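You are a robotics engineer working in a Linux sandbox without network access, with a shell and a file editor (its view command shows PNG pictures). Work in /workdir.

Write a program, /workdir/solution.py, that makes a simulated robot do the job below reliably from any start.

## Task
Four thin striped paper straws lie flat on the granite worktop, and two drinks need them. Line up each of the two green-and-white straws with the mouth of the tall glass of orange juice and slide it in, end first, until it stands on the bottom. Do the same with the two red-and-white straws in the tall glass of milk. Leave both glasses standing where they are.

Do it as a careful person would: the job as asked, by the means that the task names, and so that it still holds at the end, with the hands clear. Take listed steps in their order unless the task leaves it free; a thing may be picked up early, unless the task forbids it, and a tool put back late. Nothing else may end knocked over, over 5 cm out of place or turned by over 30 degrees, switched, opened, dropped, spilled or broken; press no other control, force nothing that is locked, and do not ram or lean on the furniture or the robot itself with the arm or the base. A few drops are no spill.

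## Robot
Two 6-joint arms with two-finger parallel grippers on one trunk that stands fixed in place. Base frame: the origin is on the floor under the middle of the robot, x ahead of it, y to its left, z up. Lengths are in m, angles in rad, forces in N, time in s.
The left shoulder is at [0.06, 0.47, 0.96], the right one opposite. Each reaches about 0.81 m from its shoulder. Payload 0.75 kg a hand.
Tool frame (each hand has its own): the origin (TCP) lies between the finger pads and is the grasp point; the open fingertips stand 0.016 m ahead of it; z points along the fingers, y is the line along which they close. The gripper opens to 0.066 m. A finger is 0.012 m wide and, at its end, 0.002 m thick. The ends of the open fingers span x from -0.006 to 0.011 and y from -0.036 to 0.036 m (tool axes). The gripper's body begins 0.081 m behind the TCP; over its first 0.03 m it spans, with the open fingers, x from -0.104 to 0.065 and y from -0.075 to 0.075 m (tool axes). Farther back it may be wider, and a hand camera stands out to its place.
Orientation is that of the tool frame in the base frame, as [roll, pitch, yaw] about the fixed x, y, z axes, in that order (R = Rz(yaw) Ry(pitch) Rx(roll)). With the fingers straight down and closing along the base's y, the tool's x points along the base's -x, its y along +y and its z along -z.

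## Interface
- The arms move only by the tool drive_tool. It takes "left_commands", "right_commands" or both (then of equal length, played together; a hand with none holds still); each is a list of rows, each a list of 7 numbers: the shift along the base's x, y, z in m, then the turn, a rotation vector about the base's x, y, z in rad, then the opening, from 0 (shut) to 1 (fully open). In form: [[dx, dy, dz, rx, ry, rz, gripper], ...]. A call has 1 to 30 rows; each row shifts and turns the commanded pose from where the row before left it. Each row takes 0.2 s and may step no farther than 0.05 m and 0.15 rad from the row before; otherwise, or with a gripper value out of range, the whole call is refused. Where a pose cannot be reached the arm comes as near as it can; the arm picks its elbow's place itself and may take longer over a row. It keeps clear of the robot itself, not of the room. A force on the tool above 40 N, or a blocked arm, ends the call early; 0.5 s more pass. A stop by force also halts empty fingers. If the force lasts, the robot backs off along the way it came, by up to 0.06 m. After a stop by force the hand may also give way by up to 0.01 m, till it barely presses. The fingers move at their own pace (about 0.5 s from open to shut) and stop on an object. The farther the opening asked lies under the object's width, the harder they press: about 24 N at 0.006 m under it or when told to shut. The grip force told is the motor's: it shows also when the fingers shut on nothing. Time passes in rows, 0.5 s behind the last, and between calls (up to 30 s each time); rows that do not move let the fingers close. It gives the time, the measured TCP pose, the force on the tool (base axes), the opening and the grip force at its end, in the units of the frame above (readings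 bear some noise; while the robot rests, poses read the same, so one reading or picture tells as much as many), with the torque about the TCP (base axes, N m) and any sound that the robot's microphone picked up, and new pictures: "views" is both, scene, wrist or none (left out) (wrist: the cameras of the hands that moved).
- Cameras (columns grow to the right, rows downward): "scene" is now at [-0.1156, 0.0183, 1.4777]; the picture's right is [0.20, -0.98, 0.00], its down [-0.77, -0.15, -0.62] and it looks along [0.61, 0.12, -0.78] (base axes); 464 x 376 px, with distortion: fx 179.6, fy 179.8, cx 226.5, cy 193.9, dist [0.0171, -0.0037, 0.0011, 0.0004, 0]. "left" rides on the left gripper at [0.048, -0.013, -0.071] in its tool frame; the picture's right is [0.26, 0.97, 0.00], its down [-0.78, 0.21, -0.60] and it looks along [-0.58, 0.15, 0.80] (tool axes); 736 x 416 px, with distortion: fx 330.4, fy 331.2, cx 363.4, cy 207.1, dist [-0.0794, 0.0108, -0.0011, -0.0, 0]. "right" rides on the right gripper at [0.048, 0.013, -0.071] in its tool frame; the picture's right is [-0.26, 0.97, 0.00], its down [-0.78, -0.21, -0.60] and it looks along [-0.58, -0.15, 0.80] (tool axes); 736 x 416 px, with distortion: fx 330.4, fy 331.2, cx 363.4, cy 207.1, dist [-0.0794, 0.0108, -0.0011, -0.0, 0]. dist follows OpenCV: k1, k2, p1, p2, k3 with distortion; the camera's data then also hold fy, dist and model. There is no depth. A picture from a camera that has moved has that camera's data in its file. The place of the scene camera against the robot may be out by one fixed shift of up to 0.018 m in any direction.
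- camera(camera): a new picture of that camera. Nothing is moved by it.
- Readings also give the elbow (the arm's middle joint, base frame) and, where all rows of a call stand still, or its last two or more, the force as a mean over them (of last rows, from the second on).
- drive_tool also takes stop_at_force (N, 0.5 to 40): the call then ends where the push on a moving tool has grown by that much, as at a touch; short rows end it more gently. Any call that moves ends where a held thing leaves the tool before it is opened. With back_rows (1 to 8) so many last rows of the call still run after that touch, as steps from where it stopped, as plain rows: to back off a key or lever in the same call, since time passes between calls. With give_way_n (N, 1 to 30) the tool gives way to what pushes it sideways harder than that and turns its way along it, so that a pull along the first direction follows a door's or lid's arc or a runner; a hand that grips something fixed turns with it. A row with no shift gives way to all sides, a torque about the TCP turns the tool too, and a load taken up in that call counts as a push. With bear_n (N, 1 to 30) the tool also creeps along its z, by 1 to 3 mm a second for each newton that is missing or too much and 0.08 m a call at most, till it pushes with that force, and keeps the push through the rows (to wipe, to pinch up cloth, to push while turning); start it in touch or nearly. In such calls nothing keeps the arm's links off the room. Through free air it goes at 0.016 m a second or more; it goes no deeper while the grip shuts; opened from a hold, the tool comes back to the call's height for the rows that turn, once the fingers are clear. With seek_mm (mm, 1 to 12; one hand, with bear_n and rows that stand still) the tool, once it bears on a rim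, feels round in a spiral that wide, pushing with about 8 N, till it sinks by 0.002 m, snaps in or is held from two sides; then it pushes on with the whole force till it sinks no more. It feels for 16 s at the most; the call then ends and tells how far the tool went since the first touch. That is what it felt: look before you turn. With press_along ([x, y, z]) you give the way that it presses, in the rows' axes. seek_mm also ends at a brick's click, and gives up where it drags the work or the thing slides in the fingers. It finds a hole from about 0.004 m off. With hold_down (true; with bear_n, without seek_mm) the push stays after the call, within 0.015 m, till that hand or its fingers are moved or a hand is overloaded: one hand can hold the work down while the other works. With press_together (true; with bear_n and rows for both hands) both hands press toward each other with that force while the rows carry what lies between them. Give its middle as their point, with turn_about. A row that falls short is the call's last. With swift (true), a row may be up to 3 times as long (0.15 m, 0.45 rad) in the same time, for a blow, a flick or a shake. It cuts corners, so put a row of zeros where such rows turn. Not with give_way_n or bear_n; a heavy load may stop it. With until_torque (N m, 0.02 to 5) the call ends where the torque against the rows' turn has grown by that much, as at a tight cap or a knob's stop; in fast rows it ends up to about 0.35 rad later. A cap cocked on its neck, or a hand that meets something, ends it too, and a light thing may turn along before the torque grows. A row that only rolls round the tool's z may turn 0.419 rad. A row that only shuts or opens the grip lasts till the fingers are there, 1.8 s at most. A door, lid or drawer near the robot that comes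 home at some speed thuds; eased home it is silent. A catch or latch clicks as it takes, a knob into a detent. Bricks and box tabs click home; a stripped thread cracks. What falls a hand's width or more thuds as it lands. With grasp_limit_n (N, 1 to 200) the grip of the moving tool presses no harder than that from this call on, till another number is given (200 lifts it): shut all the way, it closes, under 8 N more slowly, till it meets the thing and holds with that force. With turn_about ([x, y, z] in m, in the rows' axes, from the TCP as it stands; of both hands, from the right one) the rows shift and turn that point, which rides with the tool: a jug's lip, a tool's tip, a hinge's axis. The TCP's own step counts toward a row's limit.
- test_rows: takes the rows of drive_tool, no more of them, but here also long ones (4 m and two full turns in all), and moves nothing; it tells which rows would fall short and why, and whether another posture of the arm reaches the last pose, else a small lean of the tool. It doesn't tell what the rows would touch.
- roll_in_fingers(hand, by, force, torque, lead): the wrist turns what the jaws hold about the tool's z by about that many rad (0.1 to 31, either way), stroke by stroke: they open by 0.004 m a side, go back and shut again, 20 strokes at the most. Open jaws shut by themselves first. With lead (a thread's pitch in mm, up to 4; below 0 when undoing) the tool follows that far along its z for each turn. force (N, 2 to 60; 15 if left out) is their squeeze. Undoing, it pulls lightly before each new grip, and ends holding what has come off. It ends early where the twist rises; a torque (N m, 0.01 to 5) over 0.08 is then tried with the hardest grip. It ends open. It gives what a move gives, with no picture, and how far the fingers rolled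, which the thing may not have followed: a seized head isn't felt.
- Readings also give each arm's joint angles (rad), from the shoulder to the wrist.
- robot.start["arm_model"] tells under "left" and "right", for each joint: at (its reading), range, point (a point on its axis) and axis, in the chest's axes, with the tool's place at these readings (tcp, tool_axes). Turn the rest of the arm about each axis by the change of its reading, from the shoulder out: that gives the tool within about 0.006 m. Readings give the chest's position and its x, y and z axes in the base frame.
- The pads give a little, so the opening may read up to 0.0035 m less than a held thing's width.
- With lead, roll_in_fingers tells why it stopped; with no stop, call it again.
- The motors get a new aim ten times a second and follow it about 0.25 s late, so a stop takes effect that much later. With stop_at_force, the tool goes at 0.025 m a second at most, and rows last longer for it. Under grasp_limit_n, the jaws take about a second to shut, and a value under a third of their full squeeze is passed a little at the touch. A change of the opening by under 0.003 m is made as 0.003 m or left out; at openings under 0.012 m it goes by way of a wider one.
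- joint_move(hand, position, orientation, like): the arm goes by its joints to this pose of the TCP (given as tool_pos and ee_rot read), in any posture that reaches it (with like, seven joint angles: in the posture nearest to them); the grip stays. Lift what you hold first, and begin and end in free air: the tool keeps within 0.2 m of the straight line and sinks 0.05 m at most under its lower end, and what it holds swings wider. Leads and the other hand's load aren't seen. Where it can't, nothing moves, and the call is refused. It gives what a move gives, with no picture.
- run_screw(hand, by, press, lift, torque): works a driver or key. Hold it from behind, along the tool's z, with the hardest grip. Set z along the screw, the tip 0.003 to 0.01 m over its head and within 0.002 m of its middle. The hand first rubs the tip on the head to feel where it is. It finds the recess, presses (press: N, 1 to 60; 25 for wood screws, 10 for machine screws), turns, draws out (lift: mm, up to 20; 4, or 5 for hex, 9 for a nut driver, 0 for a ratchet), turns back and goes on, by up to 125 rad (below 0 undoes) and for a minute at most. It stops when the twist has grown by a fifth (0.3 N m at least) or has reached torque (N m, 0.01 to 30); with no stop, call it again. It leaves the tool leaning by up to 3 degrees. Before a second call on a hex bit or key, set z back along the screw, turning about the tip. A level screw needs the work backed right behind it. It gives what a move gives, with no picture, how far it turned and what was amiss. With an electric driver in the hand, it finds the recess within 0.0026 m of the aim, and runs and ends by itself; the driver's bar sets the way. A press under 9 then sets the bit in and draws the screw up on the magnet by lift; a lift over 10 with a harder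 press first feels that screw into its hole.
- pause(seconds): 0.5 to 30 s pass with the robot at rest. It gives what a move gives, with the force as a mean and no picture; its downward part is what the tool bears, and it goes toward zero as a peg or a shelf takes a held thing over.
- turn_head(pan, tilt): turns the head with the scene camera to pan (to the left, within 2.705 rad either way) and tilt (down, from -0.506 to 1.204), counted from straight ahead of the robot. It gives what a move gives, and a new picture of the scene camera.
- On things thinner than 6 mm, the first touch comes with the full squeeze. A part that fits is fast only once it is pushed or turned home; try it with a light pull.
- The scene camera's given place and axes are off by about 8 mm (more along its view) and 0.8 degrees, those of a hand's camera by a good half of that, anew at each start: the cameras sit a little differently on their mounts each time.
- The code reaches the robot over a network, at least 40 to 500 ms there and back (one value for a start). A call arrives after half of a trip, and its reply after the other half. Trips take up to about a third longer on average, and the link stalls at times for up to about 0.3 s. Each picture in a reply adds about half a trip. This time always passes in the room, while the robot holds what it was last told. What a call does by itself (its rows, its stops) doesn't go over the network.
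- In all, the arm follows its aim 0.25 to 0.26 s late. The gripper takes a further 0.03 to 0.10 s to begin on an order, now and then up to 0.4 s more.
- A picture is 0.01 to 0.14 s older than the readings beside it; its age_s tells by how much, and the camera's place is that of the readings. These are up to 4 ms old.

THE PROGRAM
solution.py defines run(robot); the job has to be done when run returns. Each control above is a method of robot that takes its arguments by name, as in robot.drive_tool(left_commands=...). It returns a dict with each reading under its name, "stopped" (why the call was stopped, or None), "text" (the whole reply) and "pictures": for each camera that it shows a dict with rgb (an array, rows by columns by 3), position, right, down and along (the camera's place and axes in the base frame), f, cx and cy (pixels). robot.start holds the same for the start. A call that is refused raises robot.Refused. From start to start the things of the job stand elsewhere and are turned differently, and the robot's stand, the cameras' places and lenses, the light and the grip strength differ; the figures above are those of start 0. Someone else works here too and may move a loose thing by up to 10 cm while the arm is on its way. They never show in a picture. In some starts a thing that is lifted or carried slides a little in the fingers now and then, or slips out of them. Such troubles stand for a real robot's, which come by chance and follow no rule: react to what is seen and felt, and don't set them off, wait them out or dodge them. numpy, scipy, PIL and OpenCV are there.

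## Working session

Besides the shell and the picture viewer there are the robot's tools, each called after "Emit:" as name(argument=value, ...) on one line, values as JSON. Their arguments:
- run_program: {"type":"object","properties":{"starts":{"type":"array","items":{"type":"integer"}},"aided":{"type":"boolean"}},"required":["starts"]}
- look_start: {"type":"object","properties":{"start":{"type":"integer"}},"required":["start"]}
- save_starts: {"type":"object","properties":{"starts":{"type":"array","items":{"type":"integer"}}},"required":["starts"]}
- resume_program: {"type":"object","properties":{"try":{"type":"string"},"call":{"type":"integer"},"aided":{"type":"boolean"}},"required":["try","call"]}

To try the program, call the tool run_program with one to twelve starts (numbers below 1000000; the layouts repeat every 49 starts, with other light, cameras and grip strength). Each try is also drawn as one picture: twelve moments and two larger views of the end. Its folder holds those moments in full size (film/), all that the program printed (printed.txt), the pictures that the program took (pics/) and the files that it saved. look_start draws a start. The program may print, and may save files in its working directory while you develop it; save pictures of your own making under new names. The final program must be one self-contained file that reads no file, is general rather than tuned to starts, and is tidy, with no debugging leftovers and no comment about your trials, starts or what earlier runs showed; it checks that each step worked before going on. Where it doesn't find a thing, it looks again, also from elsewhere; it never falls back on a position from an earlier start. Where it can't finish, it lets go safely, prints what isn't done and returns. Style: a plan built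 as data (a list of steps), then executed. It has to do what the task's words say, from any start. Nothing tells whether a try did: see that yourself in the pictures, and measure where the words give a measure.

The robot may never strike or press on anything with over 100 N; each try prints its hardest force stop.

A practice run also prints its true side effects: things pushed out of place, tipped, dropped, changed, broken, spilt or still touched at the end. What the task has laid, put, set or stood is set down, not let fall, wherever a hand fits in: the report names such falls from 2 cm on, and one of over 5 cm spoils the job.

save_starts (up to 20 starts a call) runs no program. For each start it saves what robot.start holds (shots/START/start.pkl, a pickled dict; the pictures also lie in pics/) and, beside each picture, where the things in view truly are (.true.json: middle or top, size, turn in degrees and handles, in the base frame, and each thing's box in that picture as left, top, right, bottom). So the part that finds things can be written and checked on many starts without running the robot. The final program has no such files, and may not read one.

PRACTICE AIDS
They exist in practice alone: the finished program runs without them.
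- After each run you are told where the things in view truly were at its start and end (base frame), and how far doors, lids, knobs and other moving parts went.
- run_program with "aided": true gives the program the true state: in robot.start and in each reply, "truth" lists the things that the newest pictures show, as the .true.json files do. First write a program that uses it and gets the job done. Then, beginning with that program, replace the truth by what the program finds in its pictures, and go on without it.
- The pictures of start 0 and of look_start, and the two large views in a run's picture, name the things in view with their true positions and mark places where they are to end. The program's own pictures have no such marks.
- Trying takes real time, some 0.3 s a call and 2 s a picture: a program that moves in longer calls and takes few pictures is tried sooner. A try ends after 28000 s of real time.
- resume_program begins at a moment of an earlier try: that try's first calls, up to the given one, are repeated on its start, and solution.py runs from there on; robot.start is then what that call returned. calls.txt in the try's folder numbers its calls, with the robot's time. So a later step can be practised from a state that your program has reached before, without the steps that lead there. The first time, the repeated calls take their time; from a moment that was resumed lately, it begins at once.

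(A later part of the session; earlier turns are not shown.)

```bash
cd /workdir; cat src/a_geometry.py src/b_arm.py src/e_plan.py
```

```text
"""Stand the green straws in the orange juice and the red straws in the milk.

The hand cameras first map the worktop; the grain of the granite ties their
pictures together and shows how far each joint reads off.  Each straw is then
pinched near one end, measured in the fingers, lined up with the mouth of its
glass, slid down until it meets the bottom, and let go.
"""
import contextlib
import copy
import functools
import itertools
from dataclasses import dataclass

import cv2
import numpy as np
from scipy.spatial.transform import Rotation

# Sizes of the things (m).  Heights are over the floor.
TOP = 0.900
STRAW_LENGTH, STRAW_RADIUS, STRIPE_PITCH = 0.197, 0.003, 0.00888
GLASS_RADIUS, RIM_RADIUS, BORE_RADIUS = 0.033, 0.031, 0.029
BOTTOM, LEVEL, OVER_DRINK, RIM = TOP + 0.014, TOP + 0.060, TOP + 0.070, TOP + 0.150
CLUTTER_HEIGHT = 0.07
DRINKS = {"green": "juice", "red": "milk"}

UP = np.array([0.0, 0.0, 1.0])
DOWN = np.diag([-1.0, 1.0, -1.0])


class Trouble(Exception):
    """A step did not work out; the text says how."""


# ---------------------------------------------------------------- geometry

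def unit(v):
    return v / np.maximum(np.linalg.norm(v, axis=-1, keepdims=True), 1e-12)


def turn(vector):
    """Rotation matrices for rotation vectors."""
    vector = np.asarray(vector, float)
    return Rotation.from_rotvec(vector.reshape(-1, 3)).as_matrix().reshape(vector.shape + (3,))


def turn_between(start, end):
    """Rotation vector that takes the axes `start` to the axes `end`."""
    return Rotation.from_matrix(end @ np.swapaxes(start, -1, -2)).as_rotvec()


def about(axis, angle):
    """Rotation matrices about the x (0), y (1) or z (2) axis."""
    angle = np.asarray(angle, float)
    i, j = (axis + 1) % 3, (axis + 2) % 3
    matrix = np.zeros(angle.shape + (3, 3))
    matrix[..., axis, axis] = 1
    matrix[..., i, i] = matrix[..., j, j] = np.cos(angle)
    matrix[..., j, i] = np.sin(angle)
    matrix[..., i, j] = -np.sin(angle)
    return matrix


def heading(angle):
    """Level unit vectors."""
    return np.stack([np.cos(angle), np.sin(angle), np.zeros_like(angle)], -1)


def along(ends, count):
    """Evenly spaced points from ends[0] to ends[1]."""
    return np.linspace(ends[0], ends[1], count)


def distance_to_segment(points, ends):
    span = ends[1] - ends[0]
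    share = np.clip((points - ends[0]) @ span / (span @ span), 0, 1)
    return np.linalg.norm(points - ends[0] - share[..., None] * span, axis=-1)


# ---------------------------------------------------------------- the arms' build

SIDE = {"left": 1, "right": -1}
SHOULDER = {hand: np.array([0.06, 0.47 * side, 0.96]) for hand, side in SIDE.items()}
UPPER_ARM, FOREARM, HAND_LENGTH = np.array([0.0595, 0.0, 0.3]), 0.3, 0.2
FULL_OPENING, FINGERTIP = 0.066, 0.016
GRIP = np.array([0.002, 0.0, FINGERTIP - STRAW_RADIUS])  # a pinched straw passes through here
# Joint ranges, kept off the stops, the stretched elbow and the straight wrist.
JOINT_LOW = np.array([-2.9, -1.7, 0.42, -2.9, 0.30, -2.9])
JOINT_HIGH = np.array([2.9, 1.17, 2.9, 2.9, 2.13, 2.9])


def forward(hand, joints):
    """TCP position, tool axes, elbow and wrist for joint angles (..., 6)."""
    q = np.moveaxis(np.asarray(joints, float), -1, 0)
    axes = about(2, q[0]) @ about(1, q[1])
    elbow = SHOULDER[hand] + axes @ UPPER_ARM
    axes = axes @ about(1, q[2])
    wrist = elbow + FOREARM * axes[..., 2]
    axes = axes @ about(2, q[3]) @ about(1, q[4]) @ about(2, q[5])
    return wrist + HAND_LENGTH * axes[..., 2], axes, elbow, wrist


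def inverse(hand, position, axes, least_elbow=0.0):
    """Joint angles (elbow up, wrist bent forward) for tool poses, or as near as the elbow allows."""
    x, y, z = np.moveaxis(position - HAND_LENGTH * axes[..., 2] - SHOULDER[hand], -1, 0)
    upper, crank = np.linalg.norm(UPPER_ARM), np.arctan2(UPPER_ARM[0], UPPER_ARM[2])
    cosine = (x * x + y * y + z * z - upper ** 2 - FOREARM ** 2) / (2 * upper * FOREARM)
    bend = np.maximum(np.arccos(np.clip(cosine, -1, 1)), least_elbow - crank)
    swing = np.arctan2(y, x)
    lift = np.arctan2(np.hypot(x, y), z) - crank - np.arctan2(
        FOREARM * np.sin(bend), upper + FOREARM * np.cos(bend))
    rest = np.swapaxes(about(2, swing) @ about(1, lift + bend + crank), -1, -2) @ axes
    return np.stack([swing, lift, bend + crank, np.arctan2(rest[..., 1, 2], rest[..., 0, 2]),
                     np.arccos(np.clip(rest[..., 2, 2], -1, 1)),
                     np.arctan2(rest[..., 2, 1], -rest[..., 2, 0])], -1)


def within_range(joints):
    return np.all((joints > JOINT_LOW) & (joints < JOINT_HIGH), axis=-1)


def hand_balls(opening):
    """Balls (x, y, z, radius in the tool frame) that enclose fingers, gripper and cameras."""
    balls = [(0.052, 0, -0.082, 0.026), (-0.085, 0, -0.11, 0.036), (-0.045, 0, -0.12, 0.03),
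             (0, 0, -0.14, 0.04), (0, 0, -0.18, 0.04), (0, 0, -0.21, 0.04)]
    finger = [(0.002, 0.001, 0.009, 0.008), (0.002, 0.005, -0.008, 0.013), (0, 0.009, -0.028, 0.02),
              (-0.012, 0.013, -0.052, 0.02), (0.012, 0.013, -0.052, 0.02),
              (-0.015, 0.016, -0.072, 0.022), (0.015, 0.016, -0.072, 0.022)]
    for side in (-1, 1):
        balls += [(x, side * (opening / 2 + y), z, radius) for x, y, z, radius in finger]
        balls += [(x, side * y, -0.098, 0.024) for x in (-0.015, 0.015) for y in (0.02, 0.055)]
    return np.array(balls)


def behind_finger(eye, rays, opening):
    """Which rays from the hand's camera (both in the tool frame) meet a finger."""
    hidden = np.zeros(rays.shape[:-1], bool)
    for depth in np.arange(0.01, 0.125, 0.003):
        x, y, z = np.moveaxis(eye + depth * rays, -1, 0)
        back, out = FINGERTIP + 0.002 - z, np.abs(y) - opening / 2
        hidden |= ((back > 0) & (np.abs(x - 0.002) < 0.009 + 0.27 * back)
                   & (out > 0.05 * back - 0.002) & (out < 0.006 + 0.4 * back))
    return hidden


class Arm:
    """One arm with its camera, and what is known of the errors of their readings."""

    # Spread of the errors: six joint zeros, camera shift and turn, shoulder shift.
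    ERROR_SPREAD = np.array([0.02, 0.02, 0.02, 0.05, 0.05, 0.07] + [0.004] * 3 + [0.008] * 3
                            + [0.002] * 3)

    def __init__(self, hand, start):
        self.hand = hand
        self.errors = np.zeros(15)
        self.update(start)
        # The commanded joint angles; they are only roughly known till the arm is anchored.
        self.sent, self.anchored = self.read_joints, False
        self.asked_opening = self.opening
        position, axes, _, _ = forward(hand, self.read_joints)
        eye, eye_axes = camera_pose(start["pictures"][hand])
        self.mount = (eye - position) @ axes, axes.T @ eye_axes
        self.lens = Lens(start["pictures"][hand])
        self.load = None

    def update(self, reply):
        self.read_joints = inverse(self.hand, np.array(reply[self.hand + "_tool_pos"], float),
                                   Rotation.from_euler("xyz", reply[self.hand + "_ee_rot"]).as_matrix())
        self.opening, self.squeeze = reply[self.hand + "_opening"], reply[self.hand + "_grasp_force"]
        self.upward_force = reply[self.hand + "_contact_force"][2]

    @property
    def joints(self):
        """True joint angles now."""
        return self.read_joints + self.errors[:6]

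    def pose(self, joints=None):
        """True tool pose, now or at these true joint angles."""
        position, axes, _, _ = forward(self.hand, self.joints if joints is None else joints)
        return position + self.errors[12:], axes

    @property
    def fingertip_height(self):
        """Height of the lower fingertip."""
        position, axes = self.pose()
        return position[2] + FINGERTIP * axes[2, 2] - self.opening / 2 * abs(axes[2, 1])

    def solve(self, position, axes):
        """True joint angles for true tool poses."""
        return inverse(self.hand, position - self.errors[12:], axes)

    def lack(self, position, axes):
        """How far the joints have to turn to come as near as they can to this true pose."""
        goal = inverse(self.hand, position - self.errors[12:], axes, JOINT_LOW[2] + self.errors[2])
        return (goal - self.joints + np.pi) % (2 * np.pi) - np.pi

    def reaches(self, joints):
        return within_range(joints - self.errors[:6])

    def true_mount(self, errors=None):
        errors = self.errors if errors is None else errors
        return self.mount[0] + errors[6:9], turn(errors[9:12]) @ self.mount[1]

    def camera(self, read_joints, errors=None):
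        """True camera pose at these joint readings."""
        errors = self.errors if errors is None else errors
        position, axes, _, _ = forward(self.hand, read_joints + errors[:6])
        eye, eye_axes = self.true_mount(errors)
        return position + axes @ eye + errors[12:], axes @ eye_axes

    def finger_mask(self, opening):
        """Which of the lens's coarse rays the fingers hide."""
        eye, eye_axes = self.true_mount()
        rays = self.lens.rays @ eye_axes.T
        hidden = behind_finger(eye, rays, opening)
        if self.load is not None:
            # A pinched straw shows between the fingertips, however narrow the gap.
            x, y, _ = np.moveaxis(eye + rays * (GRIP[2] - eye[2]) / rays[..., 2:], -1, 0)
            hidden &= ~((rays[..., 2] > 0) & (x > -0.02) & (np.abs(y) < 0.008))
        return hidden

    def balls(self, joints, opening):
        """Centres and radii of balls that enclose the hand and the arm."""
        position, axes, elbow, wrist = forward(self.hand, joints)
        hand = hand_balls(opening)
        centres = position[..., None, :] + hand[:, :3] @ np.swapaxes(axes, -1, -2)
        links = [elbow + share * (wrist - elbow) for share in np.arange(0, 1, 0.15)]
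        links += [elbow + share * (SHOULDER[self.hand] - elbow) for share in (0.2, 0.4)]
        return (np.concatenate([centres, np.stack(links, -2)], -2) + self.errors[12:],
                np.r_[hand[:, 3], [0.045] * len(links)])


# ---------------------------------------------------------------- choosing the moves

LOOK_OPENING, PINCH_OPENING, RELEASE_OPENING = 0.036, 0.026, 0.018
HOVER, ENTRY_HEIGHT = 0.06, 0.03


def shortfall(value, wanted):
    """Cost that is zero from `wanted` upward and one at zero."""
    return (np.maximum(wanted - value, 0) / wanted) ** 2


def frame(first, second):
    """Axes whose first is `first` and whose second is as near to `second` as can be."""
    third = unit(np.cross(first, second))
    return np.stack(np.broadcast_arrays(first, np.cross(third, first), third), -1)


def holding_pose(load, far_end, axis, pointing):
    """Tool pose that puts the held straw's free end at `far_end`, its gripped end toward `axis`."""
    axes = frame(axis, pointing) @ frame(unit(load[0] - load[1]), UP).T
    return far_end - axes @ load[1], axes


def approach(axes):
    """The direction nearest to straight up along which a straw stays midway between the fingers."""
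    return unit(UP - axes[..., 2:, 1] * axes[..., 1])


@dataclass
class Grasp:
    arm: Arm
    straw: np.ndarray
    pose: tuple
    load: np.ndarray
    cost: float


@dataclass
class Insertion:
    """The way of the straw's foot from over the mouth to the bottom, and how it leans."""
    feet: np.ndarray
    leans: np.ndarray
    pointing: np.ndarray
    cost: float = 0.0

    def pose(self, load, share):
        foot, lean = (ends[0] + share * (ends[1] - ends[0]) for ends in (self.feet, self.leans))
        return holding_pose(load, foot, unit(lean), self.pointing)

    @property
    def withdrawal(self):
        return 0.06 * UP - 0.04 * self.pointing

    def retreat(self, load):
        position, axes = self.pose(load, 1.0)
        return position + self.withdrawal, axes


class Scene:
    """Where the things are, and which moves fit between them."""

    def __init__(self, arms):
        self.arms = arms
        self.worktop = None
        self.glasses = {}
        self.lying = {colour: [] for colour in DRINKS}
        self.standing = {drink: [] for drink in DRINKS.values()}
        self.failed_pinches = []

    def other(self, arm):
        return next(other for other in self.arms if other is not arm)

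    def gaps(self, arm, joints, opening, load=None, other_poses=()):
        """Clearance of the arm from known things, from the other arm, from clutter and from the top."""
        centres, radii = arm.balls(joints, opening)
        hand = len(hand_balls(opening))
        if load is not None:
            position, axes = arm.pose(joints)
            straw = position[..., None, :] + along(load, 9) @ np.swapaxes(axes, -1, -2)
            centres, radii = np.concatenate([straw, centres], -2), np.r_[[0.005] * 9, radii]
            hand += 9
        height = centres[..., 2]
        things = np.ones(height.shape) if self.glasses else height - RIM
        for mouth in self.glasses.values():
            aside = np.linalg.norm(centres[..., :2] - mouth[:2], axis=-1) - GLASS_RADIUS
            things = np.minimum(things, np.hypot(np.maximum(aside, 0), np.maximum(height - RIM, 0)))
        for straw in itertools.chain(*self.standing.values()):
            things = np.minimum(things, distance_to_segment(centres, straw) - STRAW_RADIUS)

        robot = np.ones(height.shape)
        robot[..., :hand] = np.hypot(np.maximum(centres[..., :hand, 0] - 0.13, 0),
                                     np.maximum(height[..., :hand] - 1.05, 0))
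        other = self.other(arm)
        for other_joints in [other.joints, *other_poses]:
            tip, axes, elbow, wrist = forward(other.hand, other_joints)
            body = tip - 0.1 * axes[:, 2]
            for ends, radius in (((elbow, wrist), 0.05), ((wrist, tip), 0.05),
                                 ((body - 0.05 * axes[:, 0], body + 0.001 * axes[:, 0]), 0.085)):
                robot = np.minimum(robot, distance_to_segment(centres, ends) - radius)

        room = map_lookup(self.worktop.to_clutter, centres) if self.worktop else 0
        clutter = np.hypot(room, np.maximum(height - TOP - CLUTTER_HEIGHT, 0))
        return [(gap - radii).min(-1) for gap in (things, robot, clutter, height - TOP)]

    @staticmethod
    def strain(arm, joints):
        """Cost of joints near their limits; prohibitive beyond them."""
        read = joints - arm.errors[:6]
        margin = np.minimum(read - JOINT_LOW, JOINT_HIGH - read)
        near = shortfall(margin, np.array([0.2, 0.05, 0.3, 0.2, 0.15, 0.15])).sum(-1)
        return np.minimum(near, 20) + 100 * (margin.min(-1) < 0)

    def route(self, arm, goal):
        """Joint angles to pass on the way to the goal, ending with it."""
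        start, opening = arm.joints, max(arm.opening, arm.asked_opening)
        shares = np.linspace(0, 1, 37)
        blend = np.maximum(1 - np.abs(3 * shares[:, None] - np.arange(4)), 0)
        straight = along([start, goal], 4)

        def nodes(detour):
            return straight + np.pad(detour.reshape(-1, 2, 6), ((0, 0), (1, 1), (0, 0)))

        def clearance(joints):
            things, robot, clutter, top = self.gaps(arm, joints, opening, arm.load)
            return np.minimum(np.minimum(things, robot - 0.01), top), clutter

        def stretch(joints):
            """With the elbow nearly straight, friction in the joints reads as a great force."""
            return shortfall(joints[..., 2] - JOINT_LOW[2], 0.4)

        def score(detour):
            joints = blend @ nodes(detour)
            firm, clutter = clearance(joints)
            steps = np.linalg.norm(np.diff(joints, axis=1) * [1, 1, 0.7, 0.3, 0.4, 0.2], axis=-1)
            risk = 30 * shortfall(firm, 0.05) + 6 * shortfall(clutter, 0.03) + 3 * stretch(joints)
            off_range = ~arm.reaches(nodes(detour)[:, 1:3]).all(-1)
            return -((steps * (1 + risk[:, 1:] + risk[:, :-1])).sum(-1) + 100 * off_range)

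        detour = np.zeros(12)
        ends = clearance(np.array([start, goal]))[0]
        firm, clutter = clearance(blend @ straight)
        if (firm.min() < min(0.05, ends.min() - 0.001) or clutter.min() < min(0.02, *clutter[[0, -1]])
                or stretch(straight[1:3]).max() > 0.1):
            spread = np.tile([0.2, 0.25, 0.2, 0.3, 0.3, 0.5], 2)
            detour = best_fit(score, np.vstack([detour, scatter(detour, spread, 200),
                                                scatter(detour, spread / 3, 100)]), 8)
        if clearance(blend @ nodes(detour)[0])[0].min() < min(0.012, ends.min() - 0.004):
            raise Trouble("there is no free way for the %s arm" % arm.hand)
        return nodes(detour)[0, 1:]

    def pinch_cost(self, arm, position, axes, straw):
        """Cost of lowering the open fingers to these poses and of raising them again."""
        back = HOVER * approach(axes)
        joints = arm.solve(position + np.array([0 * back, back / 2, back, 0 * back + HOVER * UP]), axes)
        things, robot, clutter, _ = self.gaps(arm, joints, PINCH_OPENING)
        cost = self.strain(arm, joints) + 8 * shortfall(things, 0.035) + 2 * shortfall(clutter, 0.02)
        cost = (cost + 100 * ((things < 0.008) | (robot < 0.01))).max(0)
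        for failed in self.failed_pinches:
            cost = cost + 3 * (np.linalg.norm(position - failed, axis=-1) < 0.02)
        for other in itertools.chain(*self.lying.values()):
            if other is not straw:
                for aside in (-0.5, 0, 0.5):
                    finger = position + axes @ (GRIP + [0, aside * PINCH_OPENING, 0])
                    cost = cost + 10 * shortfall(distance_to_segment(finger, other), 0.018)
        return cost

    def grasps(self, arm, straw, stubs=(0.02, 0.027)):
        """The ways to pinch a lying straw, `stubs` from an end, the cheapest first."""
        end, stub, pitch, roll = (grid.ravel() for grid in np.meshgrid(
            [0, 1], stubs, np.radians([0, -10, 10, -20, 20, -30, 30]),
            np.radians([0, -8, 8, -15, 15, -22, 22])))
        axis = unit(straw[1 - end] - straw[end])
        axes = frame(-axis, -UP) @ about(0, roll - np.pi / 2) @ about(1, -pitch)
        position = straw[end] + stub[:, None] * axis - axes @ GRIP
        cost = (self.pinch_cost(arm, position, axes, straw) + (pitch / 0.35) ** 2 + (roll / 0.2) ** 2
                + 0.5 * (stub != stubs[0]))
        return [Grasp(arm, straw, (position[i], axes[i]),
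                      (straw[[end[i], 1 - end[i]]] - position[i]) @ axes[i], cost[i])
                for i in np.argsort(cost) if cost[i] < 100]

    def insertion(self, arm, load, drink):
        """The cheapest way to slide the held straw into the glass, or None."""
        mouth, others = self.glasses[drink], self.standing[drink]
        outward = np.arctan2(*(mouth - SHOULDER[arm.hand])[1::-1])
        shares = np.array([0, 0.18, 0.4, 0.6, 0.8, 1.0])[:, None, None]

        def build(choice):
            pointing = heading(outward + choice[..., 0])
            entry, crossing, seat = (choice[..., i:i + 1] * pointing
                                     + choice[..., i + 1:i + 2] * np.cross(UP, pointing)
                                     for i in (2, 4, 6))
            first, last = UP - choice[..., 1:2] * pointing, UP + (crossing - seat) / (RIM - BOTTOM)
            feet = np.array([mouth + entry + ENTRY_HEIGHT * first, mouth + seat + (BOTTOM - RIM) * UP])
            return Insertion(feet, np.array([first, last]), pointing)

        def cost(choice):
            way = build(choice)
            position, axes = way.pose(load, shares)
            joints = arm.solve(np.concatenate([position, [way.retreat(load)[0]]]), axes[[*range(6), 5]])
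            things, robot, clutter, _ = self.gaps(arm, joints, RELEASE_OPENING)
            total = (self.strain(arm, joints) + 8 * shortfall(things, 0.022) + shortfall(clutter, 0.02)
                     + 100 * ((things < 0.003) | (robot < 0.01))).max(0)
            total += 100 * (np.abs(np.diff(joints, axis=0)).max((0, 2)) > 0.8)
            foot, top = (position + axes @ end for end in load[::-1])
            to_rim = np.clip((RIM - foot[..., 2:]) / (top - foot)[..., 2:], 0, 1)
            for point, weight in ((foot, 4), (foot + to_rim * (top - foot), 6)):
                wall = BORE_RADIUS - STRAW_RADIUS - np.linalg.norm((point - mouth)[1:, :, :2], axis=-1)
                total += (weight * shortfall(wall, 0.022) + 100 * (wall < 0.004)).max(0)
            for other in others:
                apart = distance_to_segment(along([foot, top], 25), other).min((0, 1)) - 2 * STRAW_RADIUS
                total += 8 * shortfall(apart, 0.014)
                tipping = (way.leans[1] - UP) @ unit((other[1] - other[0]) * [1, 1, 0])
                total += 1.5 * np.minimum(shortfall(-tipping, 0.03), 4)
            if not others:
                # The first straw is to tip away from the hand, which leaves room for the second.
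                total += 1.5 * np.minimum(shortfall(choice[:, 4] - choice[:, 6], 0.012), 2)
            change = np.linalg.norm(way.leans[1] - way.leans[0], axis=-1)
            return total + 0.2 * choice[:, 0] ** 2 + 2 * choice[:, 1] ** 2 + 3 * change ** 2

        choice = best_fit(lambda choice: -cost(choice),
                          scatter(np.r_[0, 0.1, np.zeros(6)], [0.8, 0.15] + [0.007] * 6, 700), 12)
        way = build(choice)
        way.cost = cost(choice[None])[0]
        return way if way.cost < 100 else None

    def best_grasp(self, straws, drink, arms):
        """The grasp of one of these straws from which it goes best into the glass, or None."""
        best, lowest, known = None, 40.0, {}
        options = [grasp for arm in arms for straw in straws for grasp in self.grasps(arm, straw)
                   if np.linalg.norm(self.glasses[drink] - SHOULDER[arm.hand]) < 0.85]
        for grasp in sorted(options, key=lambda grasp: grasp.cost):
            if grasp.cost + 1 > lowest:
                break
            key = (grasp.arm, *np.round(grasp.load[1] / 0.004))
            if key not in known:
                way = self.insertion(grasp.arm, grasp.load, drink)
                known[key] = way.cost if way else np.inf
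            if grasp.cost + known[key] < lowest:
                best, lowest = grasp, grasp.cost + known[key]
        return best

    def resting_place(self, arm, load, drink):
        """Tool pose that lays the held straw on bare granite, where it can be taken for the glass."""
        x, y, yaw = (grid.ravel() for grid in np.meshgrid(
            np.arange(0.33, 0.6, 0.035), np.arange(-0.35, 0.36, 0.035), np.arange(16) * np.pi / 8))
        ends = lying_ends(x, y, yaw)
        points = along(np.swapaxes(ends, 0, 1), 9)
        room = map_lookup(self.worktop.room, points).min(0)
        for other in itertools.chain(*self.lying.values()):
            room = np.minimum(room, distance_to_segment(points, other).min(0))
        for mouth in self.glasses.values():
            room = np.minimum(room, np.linalg.norm((points - mouth)[..., :2], axis=-1).min(0) - 0.05)
        position, axes = holding_pose(load, ends[:, 1], -heading(yaw), -UP)
        cost = self.pinch_cost(arm, position, axes, None) + 20 * shortfall(room, 0.06) + 100 * (room < 0.01)
        taker = min(self.arms, key=lambda one: np.linalg.norm(self.glasses[drink] - SHOULDER[one.hand]))
        reach = np.linalg.norm((ends - SHOULDER[taker.hand])[..., :2], axis=-1).min(1)
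        best = np.argmin(cost + 60 * np.maximum(np.abs(reach - 0.42) - 0.08, 0))
        if cost[best] >= 100:
            raise Trouble("there is no place to lay the straw down")
        return position[best], axes[best]

    def viewpoint(self, arm, points, other_poses=(), avoid=()):
        """Joint angles from which the arm's camera sees these points well, away from `avoid`."""
        middle, (eye, eye_axes) = points.mean(0), arm.true_mount()
        free = np.float32(~arm.finger_mask(FULL_OPENING))
        free = cv2.erode(free, disc(3), borderValue=0)
        other = self.other(arm)
        balls = [other.balls(joints, other.opening) for joints in [other.joints, *other_poses[:1]]]
        balls += [(mouth + np.outer([-0.12, -0.08, -0.04, 0, 0.04], UP), [GLASS_RADIUS] * 5)
                  for mouth in self.glasses.values() if np.linalg.norm((mouth - middle)[:2]) > 0.05]
        blockers, sizes = (np.concatenate(part) for part in zip(*balls))
        inward = np.arctan2(*(middle - SHOULDER[arm.hand])[1::-1])

        def build(choice):
            bearing, dip, distance, roll, tip = np.moveaxis(choice, -1, 0)
            sight = np.cos(dip)[..., None] * heading(inward + bearing) - np.sin(dip)[..., None] * UP
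            camera = frame(sight, -UP)[..., [2, 1, 0]] * [-1, 1, 1] @ about(2, roll) @ about(0, tip)
            axes, place = camera @ eye_axes.T, middle - distance[..., None] * sight
            return arm.solve(place - axes @ eye, axes), place, camera

        def cost(choice):
            joints, place, camera = build(choice)
            sights = points - place[:, None]
            seen = sample(free, (arm.lens.pixels(sights @ camera) - 1.5) / 4)
            towards = blockers - place[:, None]
            ahead = np.clip(towards @ np.swapaxes(unit(sights), 1, 2), 0,
                            np.linalg.norm(sights, axis=-1)[:, None])
            seen *= ((towards ** 2).sum(-1)[..., None] - ahead ** 2 > sizes[:, None] ** 2).all(1)
            things, robot, clutter, top = self.gaps(arm, joints, FULL_OPENING, None, other_poses)
            total = 12 * (1 - seen.mean(-1)) + self.strain(arm, joints)
            for gap in (things, robot, clutter, top):
                total += 8 * shortfall(gap, 0.07) + 100 * (gap < 0.03)
            for old in avoid:
                total += 6 * shortfall(np.linalg.norm(place - old, axis=-1), 0.2)
            if other.load is not None:
                # A held straw swings about the line along which the fingers close.
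                total += 3 * shortfall(np.abs(unit(middle - place) @ other.pose()[1][:, 1]), 0.5)
            total += 3 * shortfall(place[:, 2] - RIM, 0.2) + 0.05 * np.abs(joints - arm.joints).sum(-1)
            return total + ((choice[:, 2] - 0.32) / 0.12) ** 2 + ((choice[:, 1] - 0.7) / 0.6) ** 2

        guesses = scatter(np.array([0, 0.7, 0.36, 0, 0]), [0.7, 0.25, 0.07, 2.0, 0.2], 1000)
        choice = best_fit(lambda choice: -cost(choice), guesses, 10)
        if cost(choice[None])[0] >= 100:
            raise Trouble("the %s camera finds no place to look from" % arm.hand)
        return build(choice)[0]
```

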